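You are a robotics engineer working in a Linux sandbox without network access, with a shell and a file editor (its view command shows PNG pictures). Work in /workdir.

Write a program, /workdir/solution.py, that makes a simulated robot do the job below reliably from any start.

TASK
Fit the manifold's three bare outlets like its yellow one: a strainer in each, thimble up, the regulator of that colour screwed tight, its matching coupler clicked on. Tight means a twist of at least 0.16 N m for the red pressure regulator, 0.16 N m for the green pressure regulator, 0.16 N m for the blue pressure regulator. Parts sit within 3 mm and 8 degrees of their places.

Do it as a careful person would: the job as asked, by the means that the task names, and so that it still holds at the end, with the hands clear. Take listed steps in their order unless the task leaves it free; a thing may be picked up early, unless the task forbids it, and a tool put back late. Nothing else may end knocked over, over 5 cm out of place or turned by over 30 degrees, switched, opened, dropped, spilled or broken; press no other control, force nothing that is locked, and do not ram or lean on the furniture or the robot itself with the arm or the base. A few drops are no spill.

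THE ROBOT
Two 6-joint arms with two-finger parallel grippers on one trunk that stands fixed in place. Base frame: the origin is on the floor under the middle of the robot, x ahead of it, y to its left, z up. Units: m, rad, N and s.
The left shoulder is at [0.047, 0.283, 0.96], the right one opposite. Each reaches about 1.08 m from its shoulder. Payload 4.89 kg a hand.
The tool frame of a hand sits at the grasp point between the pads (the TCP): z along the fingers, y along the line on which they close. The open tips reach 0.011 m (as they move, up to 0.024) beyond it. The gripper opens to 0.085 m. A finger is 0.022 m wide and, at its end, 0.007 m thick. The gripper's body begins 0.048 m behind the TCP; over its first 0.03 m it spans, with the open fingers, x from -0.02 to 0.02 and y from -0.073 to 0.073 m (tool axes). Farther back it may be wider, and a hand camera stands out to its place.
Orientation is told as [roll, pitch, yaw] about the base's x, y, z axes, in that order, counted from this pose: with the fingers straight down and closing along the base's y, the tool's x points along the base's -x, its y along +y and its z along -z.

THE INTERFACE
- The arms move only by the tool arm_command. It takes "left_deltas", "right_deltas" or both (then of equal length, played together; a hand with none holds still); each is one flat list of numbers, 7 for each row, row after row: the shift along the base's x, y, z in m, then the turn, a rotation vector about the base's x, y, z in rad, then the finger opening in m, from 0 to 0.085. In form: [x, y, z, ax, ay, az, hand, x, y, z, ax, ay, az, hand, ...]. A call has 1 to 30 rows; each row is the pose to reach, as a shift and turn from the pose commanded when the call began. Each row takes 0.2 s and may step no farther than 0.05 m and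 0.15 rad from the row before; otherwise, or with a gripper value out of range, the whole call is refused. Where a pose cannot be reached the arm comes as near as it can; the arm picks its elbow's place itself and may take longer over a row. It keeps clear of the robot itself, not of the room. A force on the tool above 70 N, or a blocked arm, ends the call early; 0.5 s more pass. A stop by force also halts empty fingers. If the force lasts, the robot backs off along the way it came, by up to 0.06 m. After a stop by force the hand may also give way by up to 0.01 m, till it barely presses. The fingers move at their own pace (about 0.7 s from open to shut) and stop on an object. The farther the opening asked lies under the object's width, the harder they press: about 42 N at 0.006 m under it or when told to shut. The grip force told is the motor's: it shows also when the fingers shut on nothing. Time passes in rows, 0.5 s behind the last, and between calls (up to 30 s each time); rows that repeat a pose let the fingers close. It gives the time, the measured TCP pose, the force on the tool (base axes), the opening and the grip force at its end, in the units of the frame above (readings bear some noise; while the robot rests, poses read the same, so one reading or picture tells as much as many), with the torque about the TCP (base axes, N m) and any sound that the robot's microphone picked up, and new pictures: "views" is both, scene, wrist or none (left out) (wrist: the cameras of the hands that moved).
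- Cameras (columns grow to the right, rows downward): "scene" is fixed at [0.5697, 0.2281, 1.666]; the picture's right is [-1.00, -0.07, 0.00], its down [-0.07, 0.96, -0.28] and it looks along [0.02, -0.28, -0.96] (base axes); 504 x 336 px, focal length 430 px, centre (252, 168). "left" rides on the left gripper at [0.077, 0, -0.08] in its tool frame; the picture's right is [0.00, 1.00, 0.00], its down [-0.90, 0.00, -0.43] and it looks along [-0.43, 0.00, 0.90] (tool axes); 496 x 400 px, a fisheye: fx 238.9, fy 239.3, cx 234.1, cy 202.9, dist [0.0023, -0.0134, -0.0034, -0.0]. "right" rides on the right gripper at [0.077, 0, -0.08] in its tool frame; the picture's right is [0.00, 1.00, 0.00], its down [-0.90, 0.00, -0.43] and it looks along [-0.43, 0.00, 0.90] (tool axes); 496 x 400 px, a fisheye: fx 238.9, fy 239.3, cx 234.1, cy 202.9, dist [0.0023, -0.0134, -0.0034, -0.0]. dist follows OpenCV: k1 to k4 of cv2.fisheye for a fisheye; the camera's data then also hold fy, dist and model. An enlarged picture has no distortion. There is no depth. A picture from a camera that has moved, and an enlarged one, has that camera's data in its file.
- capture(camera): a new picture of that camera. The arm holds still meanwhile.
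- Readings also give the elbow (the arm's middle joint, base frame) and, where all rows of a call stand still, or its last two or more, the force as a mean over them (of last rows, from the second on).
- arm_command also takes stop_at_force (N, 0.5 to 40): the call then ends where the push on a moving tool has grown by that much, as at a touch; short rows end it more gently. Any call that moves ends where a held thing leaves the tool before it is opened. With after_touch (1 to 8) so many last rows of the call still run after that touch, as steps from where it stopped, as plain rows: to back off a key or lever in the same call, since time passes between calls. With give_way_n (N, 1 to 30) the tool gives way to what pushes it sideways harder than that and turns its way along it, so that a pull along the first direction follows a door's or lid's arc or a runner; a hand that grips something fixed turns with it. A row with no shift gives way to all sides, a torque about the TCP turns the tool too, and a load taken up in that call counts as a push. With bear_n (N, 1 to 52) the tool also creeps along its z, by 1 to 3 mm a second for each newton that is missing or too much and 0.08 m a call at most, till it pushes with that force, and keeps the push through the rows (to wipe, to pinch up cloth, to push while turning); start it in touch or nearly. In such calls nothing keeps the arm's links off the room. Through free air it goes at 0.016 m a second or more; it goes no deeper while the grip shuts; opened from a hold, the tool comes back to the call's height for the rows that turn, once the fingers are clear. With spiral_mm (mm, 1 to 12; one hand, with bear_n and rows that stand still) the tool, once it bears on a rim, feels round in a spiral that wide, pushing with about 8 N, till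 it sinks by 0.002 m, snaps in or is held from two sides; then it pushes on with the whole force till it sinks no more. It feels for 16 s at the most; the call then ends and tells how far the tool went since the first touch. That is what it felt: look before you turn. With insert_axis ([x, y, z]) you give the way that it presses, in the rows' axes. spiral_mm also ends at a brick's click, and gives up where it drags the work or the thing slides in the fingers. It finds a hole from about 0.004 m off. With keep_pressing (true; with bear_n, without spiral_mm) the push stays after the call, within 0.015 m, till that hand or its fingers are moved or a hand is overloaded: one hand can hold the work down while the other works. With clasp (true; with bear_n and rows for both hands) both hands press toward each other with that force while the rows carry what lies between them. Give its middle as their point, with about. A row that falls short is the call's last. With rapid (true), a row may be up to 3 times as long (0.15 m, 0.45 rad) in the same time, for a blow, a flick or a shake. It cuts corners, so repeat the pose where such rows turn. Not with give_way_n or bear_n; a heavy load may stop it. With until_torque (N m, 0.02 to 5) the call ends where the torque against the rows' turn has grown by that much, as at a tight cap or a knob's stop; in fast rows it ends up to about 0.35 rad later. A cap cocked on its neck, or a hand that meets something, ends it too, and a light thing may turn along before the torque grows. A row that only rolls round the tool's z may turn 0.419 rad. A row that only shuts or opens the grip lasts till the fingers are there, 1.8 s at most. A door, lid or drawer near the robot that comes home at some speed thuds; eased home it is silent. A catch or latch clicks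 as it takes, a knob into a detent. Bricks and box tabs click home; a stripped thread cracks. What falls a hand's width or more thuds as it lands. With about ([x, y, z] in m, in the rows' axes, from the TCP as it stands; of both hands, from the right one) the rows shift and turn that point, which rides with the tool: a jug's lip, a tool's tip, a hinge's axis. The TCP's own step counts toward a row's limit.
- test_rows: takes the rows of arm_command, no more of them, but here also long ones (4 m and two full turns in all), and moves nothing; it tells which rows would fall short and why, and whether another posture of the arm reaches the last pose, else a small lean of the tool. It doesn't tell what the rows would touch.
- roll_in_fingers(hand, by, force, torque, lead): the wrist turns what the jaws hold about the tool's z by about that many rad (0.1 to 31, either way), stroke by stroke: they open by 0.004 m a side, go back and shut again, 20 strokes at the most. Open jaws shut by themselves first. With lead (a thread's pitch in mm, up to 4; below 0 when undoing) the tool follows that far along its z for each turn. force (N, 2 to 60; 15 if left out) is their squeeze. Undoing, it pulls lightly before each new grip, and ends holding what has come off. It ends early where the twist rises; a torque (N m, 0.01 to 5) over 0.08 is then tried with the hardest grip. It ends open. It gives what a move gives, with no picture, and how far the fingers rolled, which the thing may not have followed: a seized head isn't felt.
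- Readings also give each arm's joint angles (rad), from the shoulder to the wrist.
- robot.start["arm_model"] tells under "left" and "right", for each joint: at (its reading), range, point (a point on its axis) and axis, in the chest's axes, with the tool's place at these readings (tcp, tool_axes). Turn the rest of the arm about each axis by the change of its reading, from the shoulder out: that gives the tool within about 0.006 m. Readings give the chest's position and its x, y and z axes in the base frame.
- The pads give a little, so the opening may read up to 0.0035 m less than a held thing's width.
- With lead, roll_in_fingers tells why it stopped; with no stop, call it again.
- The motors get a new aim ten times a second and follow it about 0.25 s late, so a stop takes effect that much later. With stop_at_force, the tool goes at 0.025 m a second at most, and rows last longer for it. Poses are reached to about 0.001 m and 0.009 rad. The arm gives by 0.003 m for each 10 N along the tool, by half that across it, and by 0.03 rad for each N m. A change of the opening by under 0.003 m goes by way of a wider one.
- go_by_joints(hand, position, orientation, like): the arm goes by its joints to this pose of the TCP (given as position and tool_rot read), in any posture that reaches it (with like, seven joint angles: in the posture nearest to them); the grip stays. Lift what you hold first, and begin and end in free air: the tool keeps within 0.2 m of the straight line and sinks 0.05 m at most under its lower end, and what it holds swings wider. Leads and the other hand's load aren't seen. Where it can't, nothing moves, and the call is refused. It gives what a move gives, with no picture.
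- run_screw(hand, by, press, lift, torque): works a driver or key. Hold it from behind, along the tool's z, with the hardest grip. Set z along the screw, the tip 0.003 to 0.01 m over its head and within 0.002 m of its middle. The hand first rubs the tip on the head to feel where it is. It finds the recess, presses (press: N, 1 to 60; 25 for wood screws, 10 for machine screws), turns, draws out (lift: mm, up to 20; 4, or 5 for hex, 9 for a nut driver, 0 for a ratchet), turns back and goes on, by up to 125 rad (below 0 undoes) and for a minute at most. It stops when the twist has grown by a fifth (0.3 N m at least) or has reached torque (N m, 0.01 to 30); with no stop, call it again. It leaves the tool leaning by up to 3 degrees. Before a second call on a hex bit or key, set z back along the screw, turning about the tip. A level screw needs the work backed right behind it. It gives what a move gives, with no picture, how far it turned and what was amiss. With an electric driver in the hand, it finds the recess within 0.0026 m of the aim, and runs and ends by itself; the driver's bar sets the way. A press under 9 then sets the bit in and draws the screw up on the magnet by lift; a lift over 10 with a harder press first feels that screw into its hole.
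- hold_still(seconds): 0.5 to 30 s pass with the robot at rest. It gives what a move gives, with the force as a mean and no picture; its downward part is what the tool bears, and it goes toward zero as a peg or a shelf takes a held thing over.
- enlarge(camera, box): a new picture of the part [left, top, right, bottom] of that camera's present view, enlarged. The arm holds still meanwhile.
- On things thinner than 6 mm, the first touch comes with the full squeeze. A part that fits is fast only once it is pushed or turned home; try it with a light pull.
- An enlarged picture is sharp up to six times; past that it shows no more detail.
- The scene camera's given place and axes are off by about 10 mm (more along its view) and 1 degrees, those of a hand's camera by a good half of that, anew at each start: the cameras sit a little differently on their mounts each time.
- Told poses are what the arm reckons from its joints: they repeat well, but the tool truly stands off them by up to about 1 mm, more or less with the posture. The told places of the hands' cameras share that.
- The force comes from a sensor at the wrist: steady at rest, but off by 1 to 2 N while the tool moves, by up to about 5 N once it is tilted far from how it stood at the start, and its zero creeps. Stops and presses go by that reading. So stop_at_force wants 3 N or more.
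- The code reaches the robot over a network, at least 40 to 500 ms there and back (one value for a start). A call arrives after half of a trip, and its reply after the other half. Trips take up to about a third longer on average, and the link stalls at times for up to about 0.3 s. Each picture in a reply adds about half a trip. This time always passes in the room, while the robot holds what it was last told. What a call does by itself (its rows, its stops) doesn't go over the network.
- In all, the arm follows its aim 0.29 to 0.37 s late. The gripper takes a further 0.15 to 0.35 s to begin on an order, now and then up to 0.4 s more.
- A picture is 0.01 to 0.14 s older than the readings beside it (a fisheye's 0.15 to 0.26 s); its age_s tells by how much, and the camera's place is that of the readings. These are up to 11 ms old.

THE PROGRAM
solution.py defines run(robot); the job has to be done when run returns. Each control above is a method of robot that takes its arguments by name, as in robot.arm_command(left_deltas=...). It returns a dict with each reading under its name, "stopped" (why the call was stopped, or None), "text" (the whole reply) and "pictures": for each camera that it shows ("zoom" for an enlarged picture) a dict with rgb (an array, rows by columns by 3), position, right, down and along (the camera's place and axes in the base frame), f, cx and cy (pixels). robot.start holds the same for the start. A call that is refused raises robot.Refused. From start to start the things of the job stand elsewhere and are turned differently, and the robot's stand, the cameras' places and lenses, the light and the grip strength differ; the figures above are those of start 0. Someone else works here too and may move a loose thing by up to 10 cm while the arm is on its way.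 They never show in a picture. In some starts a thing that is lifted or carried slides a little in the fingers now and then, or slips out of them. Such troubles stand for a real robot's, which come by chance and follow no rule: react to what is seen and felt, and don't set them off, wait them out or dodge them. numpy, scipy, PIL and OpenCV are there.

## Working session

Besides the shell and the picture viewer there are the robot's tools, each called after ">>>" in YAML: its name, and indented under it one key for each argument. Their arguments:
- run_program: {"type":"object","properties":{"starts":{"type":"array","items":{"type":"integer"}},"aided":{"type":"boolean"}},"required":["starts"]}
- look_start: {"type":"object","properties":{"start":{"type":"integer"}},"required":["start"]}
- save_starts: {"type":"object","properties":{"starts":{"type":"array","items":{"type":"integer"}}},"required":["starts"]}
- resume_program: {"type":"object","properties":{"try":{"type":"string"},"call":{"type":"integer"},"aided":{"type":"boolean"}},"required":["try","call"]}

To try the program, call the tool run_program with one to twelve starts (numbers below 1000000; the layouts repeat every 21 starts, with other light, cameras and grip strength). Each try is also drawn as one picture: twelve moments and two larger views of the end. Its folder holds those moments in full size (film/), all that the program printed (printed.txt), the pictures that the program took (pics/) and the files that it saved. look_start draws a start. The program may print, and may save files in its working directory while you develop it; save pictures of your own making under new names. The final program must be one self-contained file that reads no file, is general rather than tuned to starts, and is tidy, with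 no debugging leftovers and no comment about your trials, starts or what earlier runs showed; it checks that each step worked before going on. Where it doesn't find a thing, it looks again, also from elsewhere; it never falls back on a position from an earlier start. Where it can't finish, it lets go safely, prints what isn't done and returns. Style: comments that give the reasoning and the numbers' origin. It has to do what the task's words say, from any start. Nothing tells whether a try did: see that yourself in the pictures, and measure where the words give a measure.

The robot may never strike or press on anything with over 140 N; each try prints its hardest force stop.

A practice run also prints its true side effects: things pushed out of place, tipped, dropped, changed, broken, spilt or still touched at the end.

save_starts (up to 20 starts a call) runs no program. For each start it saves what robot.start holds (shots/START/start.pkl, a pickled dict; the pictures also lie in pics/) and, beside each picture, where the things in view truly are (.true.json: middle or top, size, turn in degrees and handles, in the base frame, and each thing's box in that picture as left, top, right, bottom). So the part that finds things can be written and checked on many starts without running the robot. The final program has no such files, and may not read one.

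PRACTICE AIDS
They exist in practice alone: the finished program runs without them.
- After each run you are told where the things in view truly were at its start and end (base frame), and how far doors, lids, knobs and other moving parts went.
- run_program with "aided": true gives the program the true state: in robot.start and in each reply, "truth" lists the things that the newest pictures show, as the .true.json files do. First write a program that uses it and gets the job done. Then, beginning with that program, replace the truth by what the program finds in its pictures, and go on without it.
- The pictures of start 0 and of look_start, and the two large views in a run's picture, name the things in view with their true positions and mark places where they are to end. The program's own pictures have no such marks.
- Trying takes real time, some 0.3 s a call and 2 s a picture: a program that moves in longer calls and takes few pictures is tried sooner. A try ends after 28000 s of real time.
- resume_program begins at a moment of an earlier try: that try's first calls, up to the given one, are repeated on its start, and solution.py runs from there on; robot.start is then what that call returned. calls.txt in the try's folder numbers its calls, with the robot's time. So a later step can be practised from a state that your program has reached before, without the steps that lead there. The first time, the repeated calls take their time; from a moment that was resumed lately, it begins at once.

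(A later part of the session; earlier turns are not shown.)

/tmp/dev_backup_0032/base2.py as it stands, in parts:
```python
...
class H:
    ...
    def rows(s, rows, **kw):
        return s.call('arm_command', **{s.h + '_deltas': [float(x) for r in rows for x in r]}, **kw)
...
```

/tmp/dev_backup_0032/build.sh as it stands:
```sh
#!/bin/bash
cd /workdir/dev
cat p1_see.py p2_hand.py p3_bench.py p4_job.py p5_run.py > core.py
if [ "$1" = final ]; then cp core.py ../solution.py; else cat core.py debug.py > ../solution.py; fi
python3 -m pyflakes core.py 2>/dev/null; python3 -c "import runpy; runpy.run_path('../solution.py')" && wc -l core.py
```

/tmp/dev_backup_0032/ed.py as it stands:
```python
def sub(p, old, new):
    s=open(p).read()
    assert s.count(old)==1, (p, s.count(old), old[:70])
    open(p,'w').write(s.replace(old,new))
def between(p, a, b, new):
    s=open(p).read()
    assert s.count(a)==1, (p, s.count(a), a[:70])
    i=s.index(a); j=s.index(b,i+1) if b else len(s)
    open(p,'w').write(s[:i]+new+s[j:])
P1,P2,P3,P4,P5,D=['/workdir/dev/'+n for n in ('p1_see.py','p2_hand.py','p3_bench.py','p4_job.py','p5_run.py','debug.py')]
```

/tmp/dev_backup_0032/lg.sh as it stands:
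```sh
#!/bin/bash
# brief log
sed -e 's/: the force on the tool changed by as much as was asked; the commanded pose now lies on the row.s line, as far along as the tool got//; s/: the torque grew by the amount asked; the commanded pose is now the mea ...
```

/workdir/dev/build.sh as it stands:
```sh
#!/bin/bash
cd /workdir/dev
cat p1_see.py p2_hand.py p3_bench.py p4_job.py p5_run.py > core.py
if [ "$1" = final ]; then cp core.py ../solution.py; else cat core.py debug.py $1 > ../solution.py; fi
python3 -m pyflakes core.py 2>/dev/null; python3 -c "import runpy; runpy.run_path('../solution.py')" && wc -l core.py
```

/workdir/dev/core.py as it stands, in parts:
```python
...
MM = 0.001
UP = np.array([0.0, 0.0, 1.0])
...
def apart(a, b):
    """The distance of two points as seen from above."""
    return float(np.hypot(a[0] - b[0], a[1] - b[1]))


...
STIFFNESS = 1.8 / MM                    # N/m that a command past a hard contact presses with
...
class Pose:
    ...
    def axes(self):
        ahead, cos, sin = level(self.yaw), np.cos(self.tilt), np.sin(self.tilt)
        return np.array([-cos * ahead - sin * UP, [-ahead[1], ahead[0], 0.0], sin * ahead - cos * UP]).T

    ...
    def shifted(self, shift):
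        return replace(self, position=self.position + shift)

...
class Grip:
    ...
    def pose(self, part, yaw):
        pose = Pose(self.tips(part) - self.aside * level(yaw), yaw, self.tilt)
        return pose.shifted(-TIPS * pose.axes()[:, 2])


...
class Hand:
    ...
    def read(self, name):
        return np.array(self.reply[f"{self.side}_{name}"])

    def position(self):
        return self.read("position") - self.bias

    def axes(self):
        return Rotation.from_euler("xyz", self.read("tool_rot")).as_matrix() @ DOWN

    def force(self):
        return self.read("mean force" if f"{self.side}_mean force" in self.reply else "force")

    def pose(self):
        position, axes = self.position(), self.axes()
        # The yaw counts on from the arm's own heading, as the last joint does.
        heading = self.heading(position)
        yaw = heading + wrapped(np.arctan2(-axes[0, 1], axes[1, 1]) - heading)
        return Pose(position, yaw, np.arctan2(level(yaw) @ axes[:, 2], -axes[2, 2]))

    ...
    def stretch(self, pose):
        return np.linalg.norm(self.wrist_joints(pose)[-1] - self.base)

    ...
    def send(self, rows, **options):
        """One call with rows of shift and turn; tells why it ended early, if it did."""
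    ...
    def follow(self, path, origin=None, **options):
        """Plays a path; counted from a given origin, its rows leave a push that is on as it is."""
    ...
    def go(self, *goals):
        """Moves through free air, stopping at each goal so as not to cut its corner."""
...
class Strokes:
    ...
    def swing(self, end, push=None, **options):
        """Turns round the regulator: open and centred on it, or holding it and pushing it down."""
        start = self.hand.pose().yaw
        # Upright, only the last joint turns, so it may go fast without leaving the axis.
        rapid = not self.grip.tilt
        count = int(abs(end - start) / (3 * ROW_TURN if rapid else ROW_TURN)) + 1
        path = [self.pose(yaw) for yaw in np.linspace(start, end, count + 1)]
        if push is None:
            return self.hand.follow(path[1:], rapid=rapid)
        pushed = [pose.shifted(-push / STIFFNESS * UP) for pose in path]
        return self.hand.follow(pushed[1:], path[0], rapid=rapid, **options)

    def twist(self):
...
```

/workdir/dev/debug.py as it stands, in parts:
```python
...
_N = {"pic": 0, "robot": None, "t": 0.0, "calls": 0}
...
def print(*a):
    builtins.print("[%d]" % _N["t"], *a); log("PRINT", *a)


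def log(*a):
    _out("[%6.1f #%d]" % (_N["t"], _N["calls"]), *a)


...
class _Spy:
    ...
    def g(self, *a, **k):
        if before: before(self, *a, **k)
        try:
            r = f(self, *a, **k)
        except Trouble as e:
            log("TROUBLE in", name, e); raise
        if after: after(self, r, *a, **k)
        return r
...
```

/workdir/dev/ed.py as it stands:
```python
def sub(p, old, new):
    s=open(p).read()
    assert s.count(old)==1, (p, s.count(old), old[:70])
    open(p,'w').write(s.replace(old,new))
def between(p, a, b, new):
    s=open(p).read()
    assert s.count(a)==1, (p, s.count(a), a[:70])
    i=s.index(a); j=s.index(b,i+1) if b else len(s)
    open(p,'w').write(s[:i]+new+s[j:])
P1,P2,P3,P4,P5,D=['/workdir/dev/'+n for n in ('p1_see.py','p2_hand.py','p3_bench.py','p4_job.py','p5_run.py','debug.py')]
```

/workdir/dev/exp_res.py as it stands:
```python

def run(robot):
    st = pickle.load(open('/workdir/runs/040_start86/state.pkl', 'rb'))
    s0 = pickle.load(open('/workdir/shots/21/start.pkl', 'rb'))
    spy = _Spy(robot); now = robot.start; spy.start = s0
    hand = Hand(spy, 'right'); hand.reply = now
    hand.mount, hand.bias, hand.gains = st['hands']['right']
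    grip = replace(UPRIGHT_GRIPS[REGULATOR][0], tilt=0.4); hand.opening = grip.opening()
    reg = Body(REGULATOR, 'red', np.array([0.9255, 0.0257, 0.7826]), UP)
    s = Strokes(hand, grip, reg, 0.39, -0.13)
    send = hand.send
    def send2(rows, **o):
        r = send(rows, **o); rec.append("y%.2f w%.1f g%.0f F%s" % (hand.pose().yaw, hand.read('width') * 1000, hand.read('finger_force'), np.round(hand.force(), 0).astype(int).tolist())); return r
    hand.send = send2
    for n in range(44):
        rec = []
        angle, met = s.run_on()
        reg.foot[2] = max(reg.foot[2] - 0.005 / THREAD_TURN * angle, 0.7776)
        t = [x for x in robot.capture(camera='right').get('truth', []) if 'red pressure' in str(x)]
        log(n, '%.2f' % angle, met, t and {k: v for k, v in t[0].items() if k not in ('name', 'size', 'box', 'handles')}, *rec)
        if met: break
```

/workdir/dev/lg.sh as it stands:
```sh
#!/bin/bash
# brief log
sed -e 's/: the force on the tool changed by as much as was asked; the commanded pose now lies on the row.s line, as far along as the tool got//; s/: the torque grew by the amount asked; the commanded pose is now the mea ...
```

View /workdir/pics/m.png

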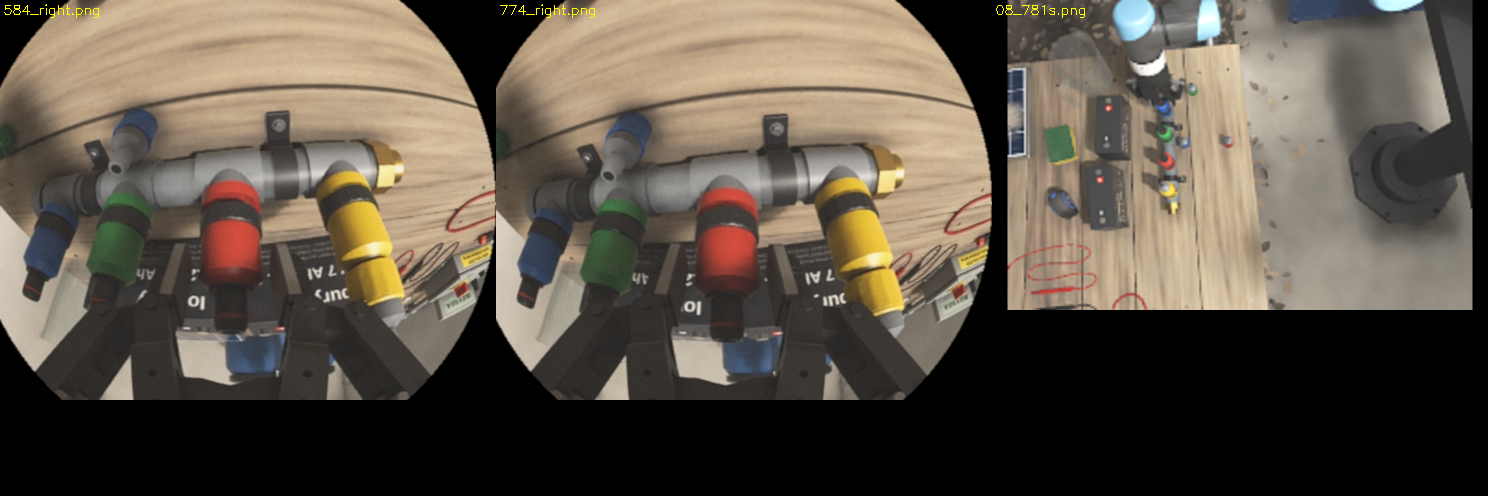

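```bash
cd /workdir/dev; python3 - <<'EOF'
from ed import *
p='/workdir/dev/exp_res.py'
between(p,"    def send2(rows","    hand.send = send2",'''    cmd = [hand.position()]
    def send2(rows, **o):
        r = send(rows, **o); cmd[0] = cmd[0] + np.array(rows[-1][:3]); p = hand.pose(); g = s.pose(p.yaw)
        f = lambda v: ",".join("%.1f" % x for x in v)
        rot = Rotation.from_matrix(hand.axes() @ g.axes().T).as_rotvec()
        rec.append("m(%s) c(%s) r(%s) Fy%.0f|" % (f((p.position - g.position) * 1000), f((cmd[0] - g.position) * 1000), f(rot[:2] * 1000), hand.force()[1]))
        _N["j"] = hand.read("joint angles"); _N["s"] = hand.stretch(g); return r
''')
between(p,"        t = [x for x","        if met","        log(n, *rec, _N['j'], '%.3f' % _N['s'])\n")
sub(p,"range(44)","range(27)")
EOF
./build.sh exp_res.py
```

```text
1728 core.py
```

>>> resume_program:
  try: "040_start86"
  call: 491

```text
start 86: the program ran to its end; ended at 1199 s after 108 calls; force stops 0; side effects: none; picture: runs/042_start86/film.png
truly, at the start (base frame, m): thimble strainer middle [0.812, 0.297, 0.731], turned 22.0 degrees; thimble strainer middle [0.789, -0.098, 0.731], turned -26.0 degrees; thimble strainer middle [0.735, -0.144, 0.731], turned -125.0 degrees; red pressure regulator middle [0.746, 0.095, 0.752], turned 68.0 degrees; red hose coupler middle [0.769, -0.026, 0.744], turned 102.0 degrees; green pressure regulator middle [0.872, 0.198, 0.752], turned -118.0 degrees; green hose coupler middle [0.853, -0.184, 0.744], turned 86.0 degrees; blue pressure regulator middle [0.938, 0.174, 0.752], turned -81.0 degrees; blue hose coupler middle [0.886, -0.035, 0.744], turned 89.0 degrees
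truly, at the end (base frame, m): red pressure regulator middle [0.925, 0.026, 0.81], turned 21.0 degrees; red hose coupler middle [0.769, -0.026, 0.744], turned 102.0 degrees; green pressure regulator middle [0.925, -0.046, 0.809], turned -118.0 degrees; green hose coupler middle [0.853, -0.184, 0.744], turned 86.0 degrees; blue pressure regulator middle [0.925, -0.118, 0.809], turned 24.0 degrees; blue hose coupler middle [0.886, -0.035, 0.744], turned 89.0 degrees; sealed battery No. 2 middle [1.06, -0.08, 0.77], turned -93.0 degrees; sealed battery No. 1 middle [1.08, 0.1, 0.77], turned -86.0 degrees; tape measure middle [1.2, 0.1, 0.753], turned -60.0 degrees; sponge middle [1.21, -0.06, 0.736]; measuring jug middle [1.13, -0.23, 0.792], turned 70.0 degrees; red test lead middle [1.257, 0.259, 0.727]; red test probe middle [1.242, 0.308, 0.726], turned -90.0 degrees
```

```bash
cd /workdir; sed -n '1p;2p;3p;8p;14p;20p;26p' runs/042_start86/log.txt | cut -c14-
```

```text
 m(0.2,-0.5,0.0) c(0.0,-0.1,0.0) r(-2.4,-6.4) Fy1| m(0.1,-0.2,0.0) c(0.0,-0.1,0.0) r(-2.4,-6.4) Fy0| m(0.1,-0.3,0.0) c(0.0,-0.0,-2.2) r(-5.4,-6.4) Fy-1| m(0.2,-0.4,-2.2) c(0.0,-0.0,-2.2) r(-4.9,-2.4) Fy-0| [0.391 1.246 0.    0.538 2.138 1.77  0.48 ] 0.788
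 m(-0.1,0.0,0.1) c(-0.1,0.3,-0.0) r(2.5,-1.2) Fy1| m(0.1,-0.3,0.0) c(-0.1,0.3,-0.0) r(0.8,-1.9) Fy0| m(-0.1,-0.1,-0.2) c(-0.1,0.3,-2.3) r(-0.1,-1.0) Fy-2| m(-0.1,-0.3,-2.0) c(-0.1,0.3,-2.3) r(-0.1,-1.0) Fy-0| [0.391 1.244 0.    0.539 2.138 1.765 0.483] 0.788
2 m(-0.3,0.4,-0.8) c(0.0,0.6,-0.3) r(-1.3,-1.6) Fy0| m(0.3,-0.1,-0.6) c(0.0,0.6,-0.3) r(-2.6,-1.0) Fy-2| m(0.4,-0.3,-0.8) c(0.0,0.7,-2.5) r(-2.4,-4.7) Fy-2| m(0.2,0.2,-2.6) c(0.0,0.7,-2.5) r(-1.3,4.2) Fy-0| [0.391 1.251 0.    0.525 2.124 1.763 0.482] 0.788
7 m(-0.0,-0.2,0.4) c(-0.6,0.2,-0.1) r(3.4,1.4) Fy1| m(0.1,-0.4,0.5) c(-0.6,0.2,-0.1) r(3.4,1.4) Fy0| m(-0.1,-0.2,0.4) c(-0.6,0.2,-2.3) r(3.9,1.5) Fy-2| m(-0.1,-0.2,0.4) c(-0.6,0.2,-2.3) r(3.2,3.6) Fy-0| [0.389 1.243 0.    0.538 2.131 1.759 0.482] 0.788
13 m(0.2,0.6,-2.0) c(-0.6,1.6,-2.1) r(-1.3,-1.6) Fy1| m(0.5,0.0,-1.7) c(-0.6,1.6,-2.1) r(-1.8,-2.9) Fy-1| m(0.4,-0.2,-2.0) c(-0.6,1.6,-4.3) r(-3.1,-2.6) Fy-4| m(0.4,-0.3,-2.0) c(-0.6,1.6,-4.3) r(-3.1,-2.6) Fy-0| [0.391 1.25  0.    0.534 2.138 1.77  0.482] 0.788
19 m(-0.6,2.5,-2.9) c(-2.1,3.6,-2.9) r(-1.1,2.8) Fy0| m(0.2,-0.2,-2.4) c(-2.1,3.6,-2.9) r(0.2,4.4) Fy-3| m(0.2,-0.2,-2.5) c(-2.1,3.6,-5.1) r(1.6,-2.2) Fy-6| m(0.2,-0.3,-2.4) c(-2.1,3.6,-5.1) r(-0.3,-2.0) Fy-0| [0.391 1.248 0.    0.539 2.142 1.766 0.487] 0.788
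 25 m(-1.3,3.3,-2.5) c(-3.0,5.3,-3.2) r(4.4,6.2) Fy0| m(0.3,-0.0,-1.9) c(-3.0,5.3,-3.2) r(-1.7,-0.7) Fy-6| m(0.5,-0.2,-2.0) c(-3.0,5.3,-5.4) r(0.0,0.0) Fy-10| m(0.5,-0.4,-2.0) c(-3.0,5.3,-5.4) r(0.0,0.0) Fy-0| [0.391 1.25  0.    0.536 2.138 1.765 0.483] 0.788
```

```bash
cd /workdir/dev; python3 - <<'EOF'
from ed import *
sub(P2,'''        if push is None:
            return self.hand.follow(path[1:], rapid=rapid)
        pushed = [pose.shifted(-push / STIFFNESS * UP) for pose in path]
        return self.hand.follow(pushed[1:], path[0], rapid=rapid, **options)
''','''        if push is not None:
            pushed = [pose.shifted(-push / STIFFNESS * UP) for pose in path]
            return self.hand.follow(pushed[1:], path[0], rapid=rapid, **options)
        self.hand.follow(path[1:], rapid=rapid)
        # The hand sticks where a grip has held it, off its aim; unchecked, that adds up stroke by stroke.
        if apart(self.hand.position(), path[-1].position) > MM:
            self.hand.go(path[-1])
        return None
''')
sub('/workdir/dev/exp_res.py',"range(27)","range(44)")
EOF
./build.sh exp_res.py
```

```text
1732 core.py
```

>>> resume_program:
  try: "040_start86"
  call: 491

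```text
start 86: the program ran to its end; ended at 1285 s after 153 calls; force stops 0; side effects: none; picture: runs/043_start86/film.png
truly, at the start (base frame, m): thimble strainer middle [0.812, 0.297, 0.731], turned 22.0 degrees; thimble strainer middle [0.789, -0.098, 0.731], turned -26.0 degrees; thimble strainer middle [0.735, -0.144, 0.731], turned -125.0 degrees; red pressure regulator middle [0.746, 0.095, 0.752], turned 68.0 degrees; red hose coupler middle [0.769, -0.026, 0.744], turned 102.0 degrees; green pressure regulator middle [0.872, 0.198, 0.752], turned -118.0 degrees; green hose coupler middle [0.853, -0.184, 0.744], turned 86.0 degrees; blue pressure regulator middle [0.938, 0.174, 0.752], turned -81.0 degrees; blue hose coupler middle [0.886, -0.035, 0.744], turned 89.0 degrees
truly, at the end (base frame, m): red pressure regulator middle [0.925, 0.026, 0.809], turned 104.0 degrees; red hose coupler middle [0.769, -0.026, 0.744], turned 102.0 degrees; green pressure regulator middle [0.925, -0.046, 0.809], turned -118.0 degrees; green hose coupler middle [0.853, -0.184, 0.744], turned 86.0 degrees; blue pressure regulator middle [0.925, -0.118, 0.809], turned 24.0 degrees; blue hose coupler middle [0.886, -0.035, 0.744], turned 89.0 degrees; sealed battery No. 2 middle [1.06, -0.08, 0.77], turned -93.0 degrees; sealed battery No. 1 middle [1.08, 0.1, 0.77], turned -86.0 degrees; tape measure middle [1.2, 0.1, 0.753], turned -60.0 degrees; sponge middle [1.21, -0.06, 0.736]; measuring jug middle [1.13, -0.23, 0.792], turned 70.0 degrees; red test lead middle [1.257, 0.259, 0.727]; red test probe middle [1.242, 0.308, 0.726], turned -90.0 degrees
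```

```bash
cd /workdir; wc -l runs/043_start86/log.txt; python3 - <<'EOF'
import re
for l in open('/workdir/runs/043_start86/log.txt'):
    F=re.findall(r'Fy(-?\d+)',l); c=re.findall(r'c\(([^)]*)\)',l)
    if F: print('%s c%s F%s;'%('*'*(len(F)-4),c[-1].split(',')[1],F[-2]),end=' ')
EOF
tail -2 runs/043_start86/log.txt | cut -c1-160
```

```text
38 runs/043_start86/log.txt
 c-0.0 F-0;  c0.1 F-1;  c0.4 F-2;  c0.7 F-2; * c0.7 F-2; * c0.1 F-1;  c0.3 F-2;  c0.4 F-1;  c0.7 F-3;  c1.0 F-3;  c0.6 F-1;  c0.8 F-2;  c1.1 F-3;  c1.3 F-4; * c0.7 F-1;  c1.3 F-3;  c0.4 F0;  c0.6 F-1;  c1.0 F-2;  c1.4 F-4;  c1.7 F-4;  c2.1 F-4; * c1.2 F-1;  c1.4 F-3;  c1.2 F-1;  c1.4 F-2;  c1.6 F-2;  c2.1 F-3;  c1.2 F-2;  c1.6 F-1;  c1.8 F-2;  c2.1 F-3;  c2.2 F-3;  c2.5 F-5;  c2.9 F-4; * c2.2 F-3;  c5.6 F-3; [1282.9 #152]     {'rapid': False, 'until_torque': 0.1} -> stopped in row 3 (right hand): the torque grew by the amount asked; the commanded pose is now the mea
[1284.8 #153] 36 m(-0.3,0.4,-2.3) c(-2.8,2.7,-2.8) r(-4.5,3.6) Fy1| m(-0.0,-0.1,-1.8) c(-2.7,2.7,-2.8) r(-6.2,2.9) Fy-2| m(-0.1,-0.3,-2.2) c(-2.8,5.5,-5.0) r(-4
```

```bash
cd /workdir/dev; ./build.sh; mkdir -p bak043; cp p?_*.py debug.py bak043/
```

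```text
1732 core.py
```

>>> run_program:
  starts: [107,114,116,118,120,122]

```text
start 107: the program ran to its end; ended at 1133 s after 607 calls; force stops 0; side effects: none; picture: runs/044_start107/film.png
truly, at the start (base frame, m): thimble strainer middle [0.812, 0.297, 0.731], turned 22.0 degrees; thimble strainer middle [0.789, -0.098, 0.731], turned -26.0 degrees; thimble strainer middle [0.735, -0.144, 0.731], turned -125.0 degrees; red pressure regulator middle [0.746, 0.095, 0.752], turned 68.0 degrees; red hose coupler middle [0.769, -0.026, 0.744], turned 102.0 degrees; green pressure regulator middle [0.872, 0.198, 0.752], turned -118.0 degrees; green hose coupler middle [0.853, -0.184, 0.744], turned 86.0 degrees; blue pressure regulator middle [0.938, 0.174, 0.752], turned -81.0 degrees; blue hose coupler middle [0.886, -0.035, 0.744], turned 89.0 degrees
truly, at the end (base frame, m): thimble strainer middle [0.925, -0.118, 0.793], turned -149.0 degrees; red pressure regulator middle [0.925, 0.026, 0.809], turned 98.0 degrees; red hose coupler middle [0.925, 0.026, 0.846], turned 116.0 degrees; green pressure regulator middle [0.925, -0.046, 0.809], turned -171.0 degrees; green hose coupler middle [0.925, -0.046, 0.846], turned 85.0 degrees; blue pressure regulator middle [0.925, -0.118, 0.809], turned 25.0 degrees; blue hose coupler middle [0.925, -0.118, 0.846], turned 88.0 degrees
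[87] The strainer for the blue outlet: the fingers did not close on the part.
[1133] end, real seconds 975 cpu 43

start 114: the program ran to its end; ended at 598 s after 349 calls; force stops 0; side effects: none; picture: runs/044_start114/film.png
truly, at the start (base frame, m): thimble strainer middle [0.768, 0.079, 0.731], turned 75.0 degrees; thimble strainer middle [0.749, -0.223, 0.731], turned -33.0 degrees; thimble strainer middle [0.704, -0.023, 0.731], turned -172.0 degrees; red pressure regulator middle [0.714, -0.11, 0.752], turned 163.0 degrees; red hose coupler middle [0.852, 0.262, 0.744], turned 18.0 degrees; green pressure regulator middle [0.711, 0.235, 0.752], turned 31.0 degrees; green hose coupler middle [0.84, -0.173, 0.744], turned -91.0 degrees; blue pressure regulator middle [0.876, 0.032, 0.752], turned 146.0 degrees; blue hose coupler middle [0.751, 0.175, 0.744], turned 54.0 degrees
truly, at the end (base frame, m): thimble strainer middle [0.825, 0.076, 0.793], turned 97.0 degrees; thimble strainer middle [0.825, -0.068, 0.793], turned -33.0 degrees; thimble strainer middle [0.825, 0.004, 0.793], turned -171.0 degrees; red pressure regulator middle [0.825, 0.076, 0.809], turned 125.0 degrees; red hose coupler middle [0.825, 0.076, 0.846], turned 17.0 degrees; green pressure regulator middle [0.825, 0.004, 0.809], turned 38.0 degrees; green hose coupler middle [0.825, 0.004, 0.846], turned -88.0 degrees; blue pressure regulator middle [0.825, -0.068, 0.809], turned 164.0 degrees; blue hose coupler middle [0.825, -0.068, 0.846], turned 54.0 degrees
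[472] The coupler for the green outlet: the part is no longer where it was.
[597] end, real seconds 519 cpu 28

start 116: the program ran to its end; ended at 628 s after 372 calls; force stops 0; side effects: none; picture: runs/044_start116/film.png
truly, at the start (base frame, m): thimble strainer middle [0.737, 0.013, 0.731], turned -156.0 degrees; thimble strainer middle [0.625, 0.209, 0.731], turned -12.0 degrees; thimble strainer middle [0.699, 0.135, 0.731], turned -95.0 degrees; red pressure regulator middle [0.627, 0.069, 0.752], turned -37.0 degrees; red hose coupler middle [0.633, -0.019, 0.744], turned -117.0 degrees; green pressure regulator middle [0.827, 0.164, 0.752], turned -42.0 degrees; green hose coupler middle [0.705, 0.196, 0.744], turned -157.0 degrees; blue pressure regulator middle [0.767, 0.296, 0.752], turned 106.0 degrees; blue hose coupler middle [0.84, 0.059, 0.744], turned -73.0 degrees
truly, at the end (base frame, m): thimble strainer middle [0.775, 0.004, 0.793], turned -96.0 degrees; red pressure regulator middle [0.775, 0.076, 0.809], turned -74.0 degrees; red hose coupler middle [0.775, 0.076, 0.846], turned -117.0 degrees; green pressure regulator middle [0.775, 0.004, 0.809], turned -64.0 degrees; green hose coupler middle [0.775, 0.004, 0.846], turned -158.0 degrees; blue pressure regulator middle [0.775, -0.068, 0.809], turned 106.0 degrees; blue hose coupler middle [0.775, -0.068, 0.846], turned -88.0 degrees
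[272] The regulator for the blue outlet: the part is no longer where it was.
[628] end, real seconds 556 cpu 33

start 118: the program ran to its end; ended at 658 s after 380 calls; force stops 0; side effects: none; picture: runs/044_start118/film.png
truly, at the start (base frame, m): thimble strainer middle [0.637, 0.171, 0.731], turned -114.0 degrees; thimble strainer middle [0.563, -0.013, 0.731], turned 81.0 degrees; thimble strainer middle [0.582, -0.056, 0.731], turned -166.0 degrees; red pressure regulator middle [0.564, -0.186, 0.752], turned -156.0 degrees; red hose coupler middle [0.74, 0.144, 0.744], turned 126.0 degrees; green pressure regulator middle [0.534, 0.057, 0.752], turned -135.0 degrees; green hose coupler middle [0.736, 0.012, 0.744], turned -110.0 degrees; blue pressure regulator middle [0.634, 0.006, 0.752], turned -128.0 degrees; blue hose coupler middle [0.499, -0.191, 0.744], turned -143.0 degrees; measuring jug middle [0.88, -0.23, 0.792], turned 70.0 degrees; sealed battery No. 1 middle [0.83, 0.1, 0.77], turned -86.0 degrees; sealed battery No. 2 middle [0.81, -0.08, 0.77], turned -93.0 degrees
truly, at the end (base frame, m): thimble strainer middle [0.675, 0.026, 0.793], turned -130.0 degrees; thimble strainer middle [0.675, -0.046, 0.793], turned 80.0 degrees; thimble strainer middle [0.675, -0.118, 0.793], turned -166.0 degrees; red pressure regulator middle [0.675, 0.026, 0.809], turned -111.0 degrees; red hose coupler middle [0.675, 0.026, 0.846], turned 140.0 degrees; green pressure regulator middle [0.675, -0.046, 0.809], turned -135.0 degrees; green hose coupler middle [0.675, -0.046, 0.846], turned -125.0 degrees; blue pressure regulator middle [0.675, -0.118, 0.809], turned -105.0 degrees; blue hose coupler middle [0.675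, -0.118, 0.846], turned -143.0 degrees
[657] end, real seconds 588 cpu 34

start 120: the program ran to its end; ended at 717 s after 393 calls; force stops 0; side effects: none; picture: runs/044_start120/film.png
truly, at the start (base frame, m): thimble strainer middle [0.906, -0.222, 0.731], turned -79.0 degrees; thimble strainer middle [0.836, -0.04, 0.731], turned 61.0 degrees; thimble strainer middle [0.776, -0.22, 0.731], turned -165.0 degrees; red pressure regulator middle [0.69, 0.07, 0.752], turned 150.0 degrees; red hose coupler middle [0.856, 0.159, 0.744], turned 163.0 degrees; green pressure regulator middle [0.748, -0.16, 0.752], turned -124.0 degrees; green hose coupler middle [0.708, -0.087, 0.744], turned 166.0 degrees; blue pressure regulator middle [0.801, 0.044, 0.752], turned 110.0 degrees; blue hose coupler middle [0.724, -0.246, 0.744], turned -112.0 degrees
truly, at the end (base frame, m): thimble strainer middle [0.875, -0.025, 0.793], turned 84.0 degrees; thimble strainer middle [0.875, -0.096, 0.793], turned -150.0 degrees; red pressure regulator middle [0.875, -0.024, 0.809], turned -179.0 degrees; red hose coupler middle [0.875, -0.024, 0.846], turned 178.0 degrees; green pressure regulator middle [0.875, -0.096, 0.809], turned -125.0 degrees; green hose coupler middle [0.875, -0.096, 0.846], turned 166.0 degrees; blue pressure regulator middle [0.875, -0.168, 0.809], turned 117.0 degrees; blue hose coupler middle [0.875, -0.168, 0.846], turned -112.0 degrees
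[716] end, real seconds 619 cpu 27

start 122: the program ran to its end; ended at 779 s after 367 calls; force stops 0; side effects: none; picture: runs/044_start122/film.png
truly, at the start (base frame, m): thimble strainer middle [0.701, -0.033, 0.731], turned 86.0 degrees; thimble strainer middle [0.696, 0.258, 0.731], turned -172.0 degrees; thimble strainer middle [0.653, 0.122, 0.731], turned 124.0 degrees; red pressure regulator middle [0.746, -0.179, 0.752], turned -150.0 degrees; red hose coupler middle [0.685, 0.068, 0.744], turned -94.0 degrees; green pressure regulator middle [0.83, -0.065, 0.752], turned -146.0 degrees; green hose coupler middle [0.831, -0.155, 0.744], turned 137.0 degrees; blue pressure regulator middle [0.837, 0.013, 0.752], turned 174.0 degrees; blue hose coupler middle [0.697, -0.267, 0.744], turned 88.0 degrees
truly, at the end (base frame, m): thimble strainer middle [0.775, -0.118, 0.793], turned 85.0 degrees; thimble strainer middle [0.775, 0.026, 0.793], turned -140.0 degrees; thimble strainer middle [0.775, -0.046, 0.793], turned 124.0 degrees; red pressure regulator middle [0.775, 0.026, 0.809], turned 148.0 degrees; red hose coupler middle [0.775, 0.026, 0.846], turned -110.0 degrees; green pressure regulator middle [0.775, -0.046, 0.809], turned 177.0 degrees; green hose coupler middle [0.775, -0.046, 0.846], turned 129.0 degrees; blue pressure regulator middle [0.775, -0.118, 0.809], turned 171.0 degrees; blue hose coupler middle [0.775, -0.118, 0.846], turned 88.0 degrees
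[778] end, real seconds 638 cpu 26
```

```bash
cd /workdir; for r in $(ls runs | grep ^044_); do echo -n "$r twists: "; grep -o "TWIST [0-9.]*" runs/$r/log.txt | cut -c7- | tr '\n' ' '; echo -n " snaps: $(grep -c 'heard: snap' runs/$r/log.txt) cracks: $(grep -c crack runs/$r/log.txt) held: "; grep -A1 "== check_load" runs/$r/log.txt | grep -c held; done
```

```text
044_start107 twists: 0.04 0.10 0.13 0.02 0.00 0.08 0.05 0.50 0.06 0.07 0.48 0.47  snaps: 3 cracks: 0 held: 9
044_start114 twists: 0.38 0.49 0.44  snaps: 3 cracks: 0 held: 9
044_start116 twists: 0.38 0.49 0.47  snaps: 3 cracks: 0 held: 9
044_start118 twists: 0.44 0.40 0.41  snaps: 3 cracks: 0 held: 9
044_start120 twists: 0.50 0.46 0.39  snaps: 3 cracks: 0 held: 9
044_start122 twists: 0.44 0.41 0.61  snaps: 3 cracks: 0 held: 9
```

```bash
cd /workdir; dev/lg.sh 044_start107 | grep -o "\[ *[0-9.]* #[0-9]*\] *\(TWIST.*\|strokes.*\|{'rapid.*stopped in row [0-9]\)" | sed "s/{'rapid.*stopped in/met/; s/  */ /g" | tr '\n' ';'
```

```text
[ 196.8 #134] strokes right 0.4 1.18 -0.13;[ 230.5 #149] met row 7;[ 242.6 #157] TWIST 0.04;[ 248.6 #160] met row 5;[ 280.6 #183] TWIST 0.10;[ 312.8 #206] TWIST 0.13;[ 322.5 #210] met row 1;[ 336.3 #219] TWIST 0.02;[ 385.6 #239] met row 4;[ 397.5 #247] TWIST 0.00;[ 413.5 #254] met row 8;[ 447.0 #278] TWIST 0.08;[ 459.1 #286] TWIST 0.05;[ 486.0 #297] met row 1;[ 515.9 #318] TWIST 0.50;[ 556.3 #340] strokes right 0.3 1.31 -0.52;[ 578.0 #347] met row 8;[ 590.1 #355] TWIST 0.06;[ 686.5 #386] met row 9;[ 698.6 #394] TWIST 0.07;[ 720.8 #401] met row 1;[ 754.7 #425] TWIST 0.48;[ 819.6 #460] strokes right 0.2 1.45 -0.78;[ 954.5 #500] met row 8;[ 993.1 #528] TWIST 0.47;
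```

```bash
cd /workdir/dev; ./build.sh final; cd ..; cmp solution.py dev/core.py && echo same; grep -n -i "debug\|trial\|start [0-9]\|earlier run\|open(\|pickle\|truth\|TODO" solution.py; awk 'length>120' solution.py | wc -l; md5sum solution.py
```

```text
1732 core.py
same
0
96d4709e2e036be44b33d5abe12c11c1  solution.py
```

>>> run_program:
  starts: [231,232,233,234,235,236,237,238,239,240,241]

```text
start 231: the program ran to its end; ended at 635 s after 373 calls; force stops 0; side effects: none; picture: runs/045_start231/film.png
truly, at the start (base frame, m): thimble strainer middle [0.686, 0.245, 0.731], turned 5.0 degrees; thimble strainer middle [0.742, 0.016, 0.731], turned -27.0 degrees; thimble strainer middle [0.605, 0.152, 0.731], turned -29.0 degrees; red pressure regulator middle [0.617, -0.134, 0.752], turned -59.0 degrees; red hose coupler middle [0.691, 0.169, 0.744], turned 37.0 degrees; green pressure regulator middle [0.693, -0.045, 0.752], turned -22.0 degrees; green hose coupler middle [0.62, -0.207, 0.744], turned 42.0 degrees; blue pressure regulator middle [0.634, 0.02, 0.752], turned -19.0 degrees; blue hose coupler middle [0.706, 0.105, 0.744], turned -174.0 degrees; sealed battery No. 2 middle [0.91, -0.08, 0.77], turned -93.0 degrees; measuring jug middle [0.98, -0.23, 0.792], turned 70.0 degrees
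truly, at the end (base frame, m): thimble strainer middle [0.775, 0.026, 0.793], turned -23.0 degrees; thimble strainer middle [0.775, -0.118, 0.793], turned -26.0 degrees; thimble strainer middle [0.775, -0.046, 0.793], turned -29.0 degrees; red pressure regulator middle [0.775, 0.026, 0.809], turned -97.0 degrees; red hose coupler middle [0.775, 0.026, 0.846], turned 52.0 degrees; green pressure regulator middle [0.775, -0.046, 0.809], turned -22.0 degrees; green hose coupler middle [0.775, -0.046, 0.846], turned 42.0 degrees; blue pressure regulator middle [0.775, -0.118, 0.809], turned 4.0 degrees; blue hose coupler middle [0.775, -0.118, 0.846], turned 156.0 degrees

start 232: the program ran to its end; ended at 606 s after 369 calls; force stops 0; side effects: none; picture: runs/045_start232/film.png
truly, at the start (base frame, m): thimble strainer middle [0.658, 0.245, 0.731], turned -40.0 degrees; thimble strainer middle [0.73, 0.246, 0.731], turned -66.0 degrees; thimble strainer middle [0.889, -0.104, 0.731], turned 152.0 degrees; red pressure regulator middle [0.75, 0.104, 0.752], turned -5.0 degrees; red hose coupler middle [0.853, 0.253, 0.744], turned 122.0 degrees; green pressure regulator middle [0.738, 0.011, 0.752], turned -40.0 degrees; green hose coupler middle [0.743, -0.101, 0.744], turned 149.0 degrees; blue pressure regulator middle [0.885, 0.071, 0.752], turned -6.0 degrees; blue hose coupler middle [0.685, -0.113, 0.744], turned 144.0 degrees
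truly, at the end (base frame, m): thimble strainer middle [0.825, 0.053, 0.793], turned -41.0 degrees; thimble strainer middle [0.825, 0.126, 0.793], turned -98.0 degrees; thimble strainer middle [0.825, -0.018, 0.793], turned 152.0 degrees; red pressure regulator middle [0.825, 0.126, 0.809], turned -50.0 degrees; red hose coupler middle [0.825, 0.126, 0.846], turned 92.0 degrees; green pressure regulator middle [0.825, 0.054, 0.809], turned -40.0 degrees; green hose coupler middle [0.825, 0.054, 0.846], turned 148.0 degrees; blue pressure regulator middle [0.825, -0.018, 0.809], turned 24.0 degrees; blue hose coupler middle [0.825, -0.018, 0.846], turned 144.0 degrees

start 233: the program ran to its end; ended at 1001 s after 519 calls; force stops 0; side effects: none; picture: runs/045_start233/film.png
truly, at the start (base frame, m): thimble strainer middle [0.812, 0.297, 0.731], turned 22.0 degrees; thimble strainer middle [0.789, -0.098, 0.731], turned -26.0 degrees; thimble strainer middle [0.735, -0.144, 0.731], turned -125.0 degrees; red pressure regulator middle [0.746, 0.095, 0.752], turned 68.0 degrees; red hose coupler middle [0.769, -0.026, 0.744], turned 102.0 degrees; green pressure regulator middle [0.872, 0.198, 0.752], turned -118.0 degrees; green hose coupler middle [0.853, -0.184, 0.744], turned 86.0 degrees; blue pressure regulator middle [0.938, 0.174, 0.752], turned -81.0 degrees; blue hose coupler middle [0.886, -0.035, 0.744], turned 89.0 degrees
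truly, at the end (base frame, m): thimble strainer middle [0.925, -0.118, 0.793], turned -127.0 degrees; red pressure regulator middle [0.925, 0.026, 0.809], turned 98.0 degrees; red hose coupler middle [0.925, 0.026, 0.846], turned 118.0 degrees; green pressure regulator middle [0.925, -0.046, 0.809], turned -172.0 degrees; green hose coupler middle [0.925, -0.046, 0.846], turned 86.0 degrees; blue pressure regulator middle [0.925, -0.118, 0.809], turned 25.0 degrees; blue hose coupler middle [0.925, -0.118, 0.846], turned 89.0 degrees
Setting the strainer on the green outlet: the part slipped out of the fingers.
The strainer for the green outlet: no strainer stands on the outlet.

start 234: the program ran to its end; ended at 721 s after 408 calls; force stops 0; side effects: none; picture: runs/045_start234/film.png
truly, at the start (base frame, m): thimble strainer middle [0.698, -0.187, 0.731], turned -93.0 degrees; thimble strainer middle [0.638, 0.118, 0.731], turned 112.0 degrees; thimble strainer middle [0.656, -0.214, 0.731], turned -130.0 degrees; red pressure regulator middle [0.605, -0.145, 0.752], turned -133.0 degrees; red hose coupler middle [0.763, 0.241, 0.744], turned 130.0 degrees; green pressure regulator middle [0.586, -0.028, 0.752], turned -71.0 degrees; green hose coupler middle [0.585, -0.232, 0.744], turned -35.0 degrees; blue pressure regulator middle [0.764, -0.09, 0.752], turned -12.0 degrees; blue hose coupler middle [0.679, -0.064, 0.744], turned -50.0 degrees; sealed battery No. 1 middle [0.88, 0.05, 0.77], turned -86.0 degrees
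truly, at the end (base frame, m): thimble strainer middle [0.725, -0.096, 0.793], turned -97.0 degrees; thimble strainer middle [0.725, -0.024, 0.793], turned 140.0 degrees; thimble strainer middle [0.725, -0.168, 0.793], turned -131.0 degrees; red pressure regulator middle [0.725, -0.024, 0.809], turned -88.0 degrees; red hose coupler middle [0.725, -0.024, 0.846], turned 131.0 degrees; green pressure regulator middle [0.725, -0.096, 0.809], turned -72.0 degrees; green hose coupler middle [0.725, -0.096, 0.846], turned -35.0 degrees; blue pressure regulator middle [0.725, -0.168, 0.809], turned -35.0 degrees; blue hose coupler middle [0.725, -0.168, 0.846], turned -56.0 degrees

start 235: the program ran to its end; ended at 596 s after 387 calls; force stops 0; side effects: none; picture: runs/045_start235/film.png
truly, at the start (base frame, m): thimble strainer middle [0.61, -0.23, 0.731], turned -133.0 degrees; thimble strainer middle [0.633, 0.01, 0.731], turned -9.0 degrees; thimble strainer middle [0.663, -0.073, 0.731], turned 75.0 degrees; red pressure regulator middle [0.688, -0.309, 0.752], turned 24.0 degrees; red hose coupler middle [0.71, 0.237, 0.744], turned 51.0 degrees; green pressure regulator middle [0.671, 0.307, 0.752], turned 29.0 degrees; green hose coupler middle [0.762, -0.068, 0.744], turned -13.0 degrees; blue pressure regulator middle [0.592, 0.15, 0.752], turned 68.0 degrees; blue hose coupler middle [0.592, -0.077, 0.744], turned -5.0 degrees
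truly, at the end (base frame, m): thimble strainer middle [0.725, -0.168, 0.793], turned -133.0 degrees; thimble strainer middle [0.725, -0.024, 0.793], turned 18.0 degrees; thimble strainer middle [0.725, -0.096, 0.793], turned 75.0 degrees; red pressure regulator middle [0.725, -0.024, 0.809], turned 68.0 degrees; red hose coupler middle [0.725, -0.024, 0.846], turned 50.0 degrees; green pressure regulator middle [0.725, -0.096, 0.809], turned 29.0 degrees; green hose coupler middle [0.725, -0.096, 0.846], turned -14.0 degrees; blue pressure regulator middle [0.725, -0.168, 0.809], turned 38.0 degrees; blue hose coupler middle [0.725, -0.168, 0.846], turned -5.0 degrees

start 236: the program ran to its end; ended at 655 s after 401 calls; force stops 0; side effects: none; picture: runs/045_start236/film.png
truly, at the start (base frame, m): thimble strainer middle [0.823, -0.196, 0.731], turned -179.0 degrees; thimble strainer middle [0.897, 0.208, 0.731], turned 61.0 degrees; thimble strainer middle [0.774, -0.157, 0.731], turned 45.0 degrees; red pressure regulator middle [0.86, -0.092, 0.752], turned -133.0 degrees; red hose coupler middle [0.727, 0.366, 0.744], turned -25.0 degrees; green pressure regulator middle [0.724, 0.197, 0.752], turned 105.0 degrees; green hose coupler middle [0.656, -0.139, 0.744], turned -112.0 degrees; blue pressure regulator middle [0.772, 0.07, 0.752], turned -4.0 degrees; blue hose coupler middle [0.728, -0.092, 0.744], turned -127.0 degrees
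truly, at the end (base frame, m): thimble strainer middle [0.825, -0.068, 0.793], turned -153.0 degrees; thimble strainer middle [0.824, 0.076, 0.793], turned 84.0 degrees; thimble strainer middle [0.825, 0.004, 0.793], turned 45.0 degrees; red pressure regulator middle [0.825, 0.076, 0.809], turned 129.0 degrees; red hose coupler middle [0.825, 0.076, 0.846], turned -24.0 degrees; green pressure regulator middle [0.825, 0.004, 0.809], turned 105.0 degrees; green hose coupler middle [0.825, 0.004, 0.846], turned -112.0 degrees; blue pressure regulator middle [0.825, -0.068, 0.809], turned 15.0 degrees; blue hose coupler middle [0.825, -0.068, 0.846], turned -128.0 degrees
Making the blue regulator fast: it is not home.

start 237: the program ran to its end; ended at 877 s after 496 calls; force stops 0; side effects: dm strainer red on the floor; picture: runs/045_start237/film.png
truly, at the start (base frame, m): thimble strainer middle [0.728, -0.31, 0.731], turned -152.0 degrees; thimble strainer middle [0.711, -0.146, 0.731], turned 73.0 degrees; thimble strainer middle [0.753, -0.175, 0.731], turned 84.0 degrees; red pressure regulator middle [0.659, -0.174, 0.752], turned 171.0 degrees; red hose coupler middle [0.747, 0.107, 0.744], turned -143.0 degrees; green pressure regulator middle [0.763, -0.113, 0.752], turned 131.0 degrees; green hose coupler middle [0.723, -0.36, 0.744], turned 98.0 degrees; blue pressure regulator middle [0.686, -0.24, 0.752], turned 135.0 degrees; blue hose coupler middle [0.638, -0.372, 0.744], turned -109.0 degrees
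truly, at the end (base frame, m): thimble strainer middle [0.825, -0.074, 0.793], turned 103.0 degrees; thimble strainer middle [0.825, -0.146, 0.793], turned 46.0 degrees; red pressure regulator middle [0.825, -0.074, 0.809], turned -137.0 degrees; red hose coupler middle [0.825, -0.074, 0.846], turned -143.0 degrees; green pressure regulator middle [0.825, -0.146, 0.809], turned 132.0 degrees; green hose coupler middle [0.825, -0.146, 0.846], turned 98.0 degrees; blue pressure regulator middle [0.686, -0.24, 0.752], turned 135.0 degrees; blue hose coupler middle [0.638, -0.372, 0.744], turned -109.0 degrees
Setting the strainer on the blue outlet: the part slipped out of the fingers.
The strainer for the blue outlet: no strainer stands on the outlet.
The strainer for the blue outlet: no strainer stands on the outlet.
The strainer for the blue outlet: no strainer stands on the outlet.
Not done on the blue outlet: strainer, regulator, tightening, coupler, clicking.

start 238: the program ran to its end; ended at 631 s after 377 calls; force stops 0; side effects: none; picture: runs/045_start238/film.png
truly, at the start (base frame, m): thimble strainer middle [0.662, -0.159, 0.731], turned -32.0 degrees; thimble strainer middle [0.732, -0.275, 0.731], turned 99.0 degrees; thimble strainer middle [0.761, -0.043, 0.731], turned 38.0 degrees; red pressure regulator middle [0.79, -0.153, 0.752], turned -15.0 degrees; red hose coupler middle [0.731, 0.006, 0.744], turned 26.0 degrees; green pressure regulator middle [0.659, 0.241, 0.752], turned 140.0 degrees; green hose coupler middle [0.757, 0.122, 0.744], turned 130.0 degrees; blue pressure regulator middle [0.866, -0.013, 0.752], turned -27.0 degrees; blue hose coupler middle [0.712, -0.098, 0.744], turned -80.0 degrees
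truly, at the end (base frame, m): thimble strainer middle [0.825, -0.118, 0.793], turned -82.0 degrees; thimble strainer middle [0.825, -0.046, 0.793], turned 100.0 degrees; thimble strainer middle [0.825, 0.026, 0.793], turned 16.0 degrees; red pressure regulator middle [0.825, 0.026, 0.809], turned -75.0 degrees; red hose coupler middle [0.825, 0.026, 0.846], turned 26.0 degrees; green pressure regulator middle [0.825, -0.046, 0.809], turned 140.0 degrees; green hose coupler middle [0.825, -0.046, 0.846], turned 114.0 degrees; blue pressure regulator middle [0.825, -0.118, 0.809], turned -27.0 degrees; blue hose coupler middle [0.825, -0.118, 0.846], turned -79.0 degrees
The strainer for the green outlet: the fingers did not close on the part.

start 239: the program ran to its end; ended at 774 s after 372 calls; force stops 0; side effects: none; picture: runs/045_start239/film.png
truly, at the start (base frame, m): thimble strainer middle [0.696, 0.043, 0.731], turned -88.0 degrees; thimble strainer middle [0.64, 0.209, 0.731], turned 5.0 degrees; thimble strainer middle [0.657, 0.025, 0.731], turned -77.0 degrees; red pressure regulator middle [0.772, -0.168, 0.752], turned 143.0 degrees; red hose coupler middle [0.747, 0.043, 0.744], turned 37.0 degrees; green pressure regulator middle [0.715, 0.238, 0.752], turned 56.0 degrees; green hose coupler middle [0.768, -0.092, 0.744], turned 165.0 degrees; blue pressure regulator middle [0.656, 0.094, 0.752], turned 105.0 degrees; blue hose coupler middle [0.889, -0.155, 0.744], turned 57.0 degrees
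truly, at the end (base frame, m): thimble strainer middle [0.825, 0.004, 0.793], turned -80.0 degrees; thimble strainer middle [0.825, 0.075, 0.793], turned 27.0 degrees; thimble strainer middle [0.825, -0.068, 0.793], turned -40.0 degrees; red pressure regulator middle [0.825, 0.076, 0.809], turned -172.0 degrees; red hose coupler middle [0.825, 0.076, 0.846], turned 37.0 degrees; green pressure regulator middle [0.825, 0.004, 0.809], turned 26.0 degrees; green hose coupler middle [0.825, 0.004, 0.846], turned 179.0 degrees; blue pressure regulator middle [0.825, -0.068, 0.809], turned 104.0 degrees; blue hose coupler middle [0.825, -0.068, 0.846], turned 49.0 degrees

start 240: the program ran to its end; ended at 761 s after 355 calls; force stops 0; side effects: none; picture: runs/045_start240/film.png
truly, at the start (base frame, m): thimble strainer middle [0.768, 0.079, 0.731], turned 75.0 degrees; thimble strainer middle [0.749, -0.223, 0.731], turned -33.0 degrees; thimble strainer middle [0.704, -0.023, 0.731], turned -172.0 degrees; red pressure regulator middle [0.714, -0.11, 0.752], turned 163.0 degrees; red hose coupler middle [0.852, 0.262, 0.744], turned 18.0 degrees; green pressure regulator middle [0.711, 0.235, 0.752], turned 31.0 degrees; green hose coupler middle [0.84, -0.173, 0.744], turned -91.0 degrees; blue pressure regulator middle [0.876, 0.032, 0.752], turned 146.0 degrees; blue hose coupler middle [0.751, 0.175, 0.744], turned 54.0 degrees
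truly, at the end (base frame, m): thimble strainer middle [0.825, 0.075, 0.793], turned 97.0 degrees; thimble strainer middle [0.825, -0.069, 0.793], turned -33.0 degrees; thimble strainer middle [0.825, 0.003, 0.793], turned -171.0 degrees; red pressure regulator middle [0.825, 0.076, 0.809], turned 125.0 degrees; red hose coupler middle [0.825, 0.076, 0.846], turned 17.0 degrees; green pressure regulator middle [0.825, 0.004, 0.809], turned 30.0 degrees; green hose coupler middle [0.825, 0.004, 0.846], turned -69.0 degrees; blue pressure regulator middle [0.825, -0.068, 0.809], turned 169.0 degrees; blue hose coupler middle [0.825, -0.068, 0.846], turned 54.0 degrees

start 241: the program ran to its end; ended at 700 s after 359 calls; force stops 0; side effects: none; picture: runs/045_start241/film.png
truly, at the start (base frame, m): thimble strainer middle [0.783, 0.124, 0.731], turned 35.0 degrees; thimble strainer middle [0.855, -0.303, 0.731], turned -49.0 degrees; thimble strainer middle [0.819, -0.224, 0.731], turned -107.0 degrees; red pressure regulator middle [0.693, -0.21, 0.752], turned -20.0 degrees; red hose coupler middle [0.723, -0.094, 0.744], turned -43.0 degrees; green pressure regulator middle [0.81, 0.207, 0.752], turned -126.0 degrees; green hose coupler middle [0.619, -0.236, 0.744], turned 51.0 degrees; blue pressure regulator middle [0.824, -0.099, 0.752], turned 47.0 degrees; blue hose coupler middle [0.629, 0.01, 0.744], turned -34.0 degrees
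truly, at the end (base frame, m): thimble strainer middle [0.775, -0.075, 0.793], turned 66.0 degrees; thimble strainer middle [0.775, -0.218, 0.793], turned -49.0 degrees; thimble strainer middle [0.775, -0.146, 0.793], turned -107.0 degrees; red pressure regulator middle [0.775, -0.074, 0.809], turned 26.0 degrees; red hose coupler middle [0.775, -0.074, 0.846], turned -28.0 degrees; green pressure regulator middle [0.775, -0.146, 0.809], turned -156.0 degrees; green hose coupler middle [0.775, -0.146, 0.846], turned 51.0 degrees; blue pressure regulator middle [0.775, -0.218, 0.809], turned 47.0 degrees; blue hose coupler middle [0.775, -0.218, 0.846], turned -34.0 degrees
```

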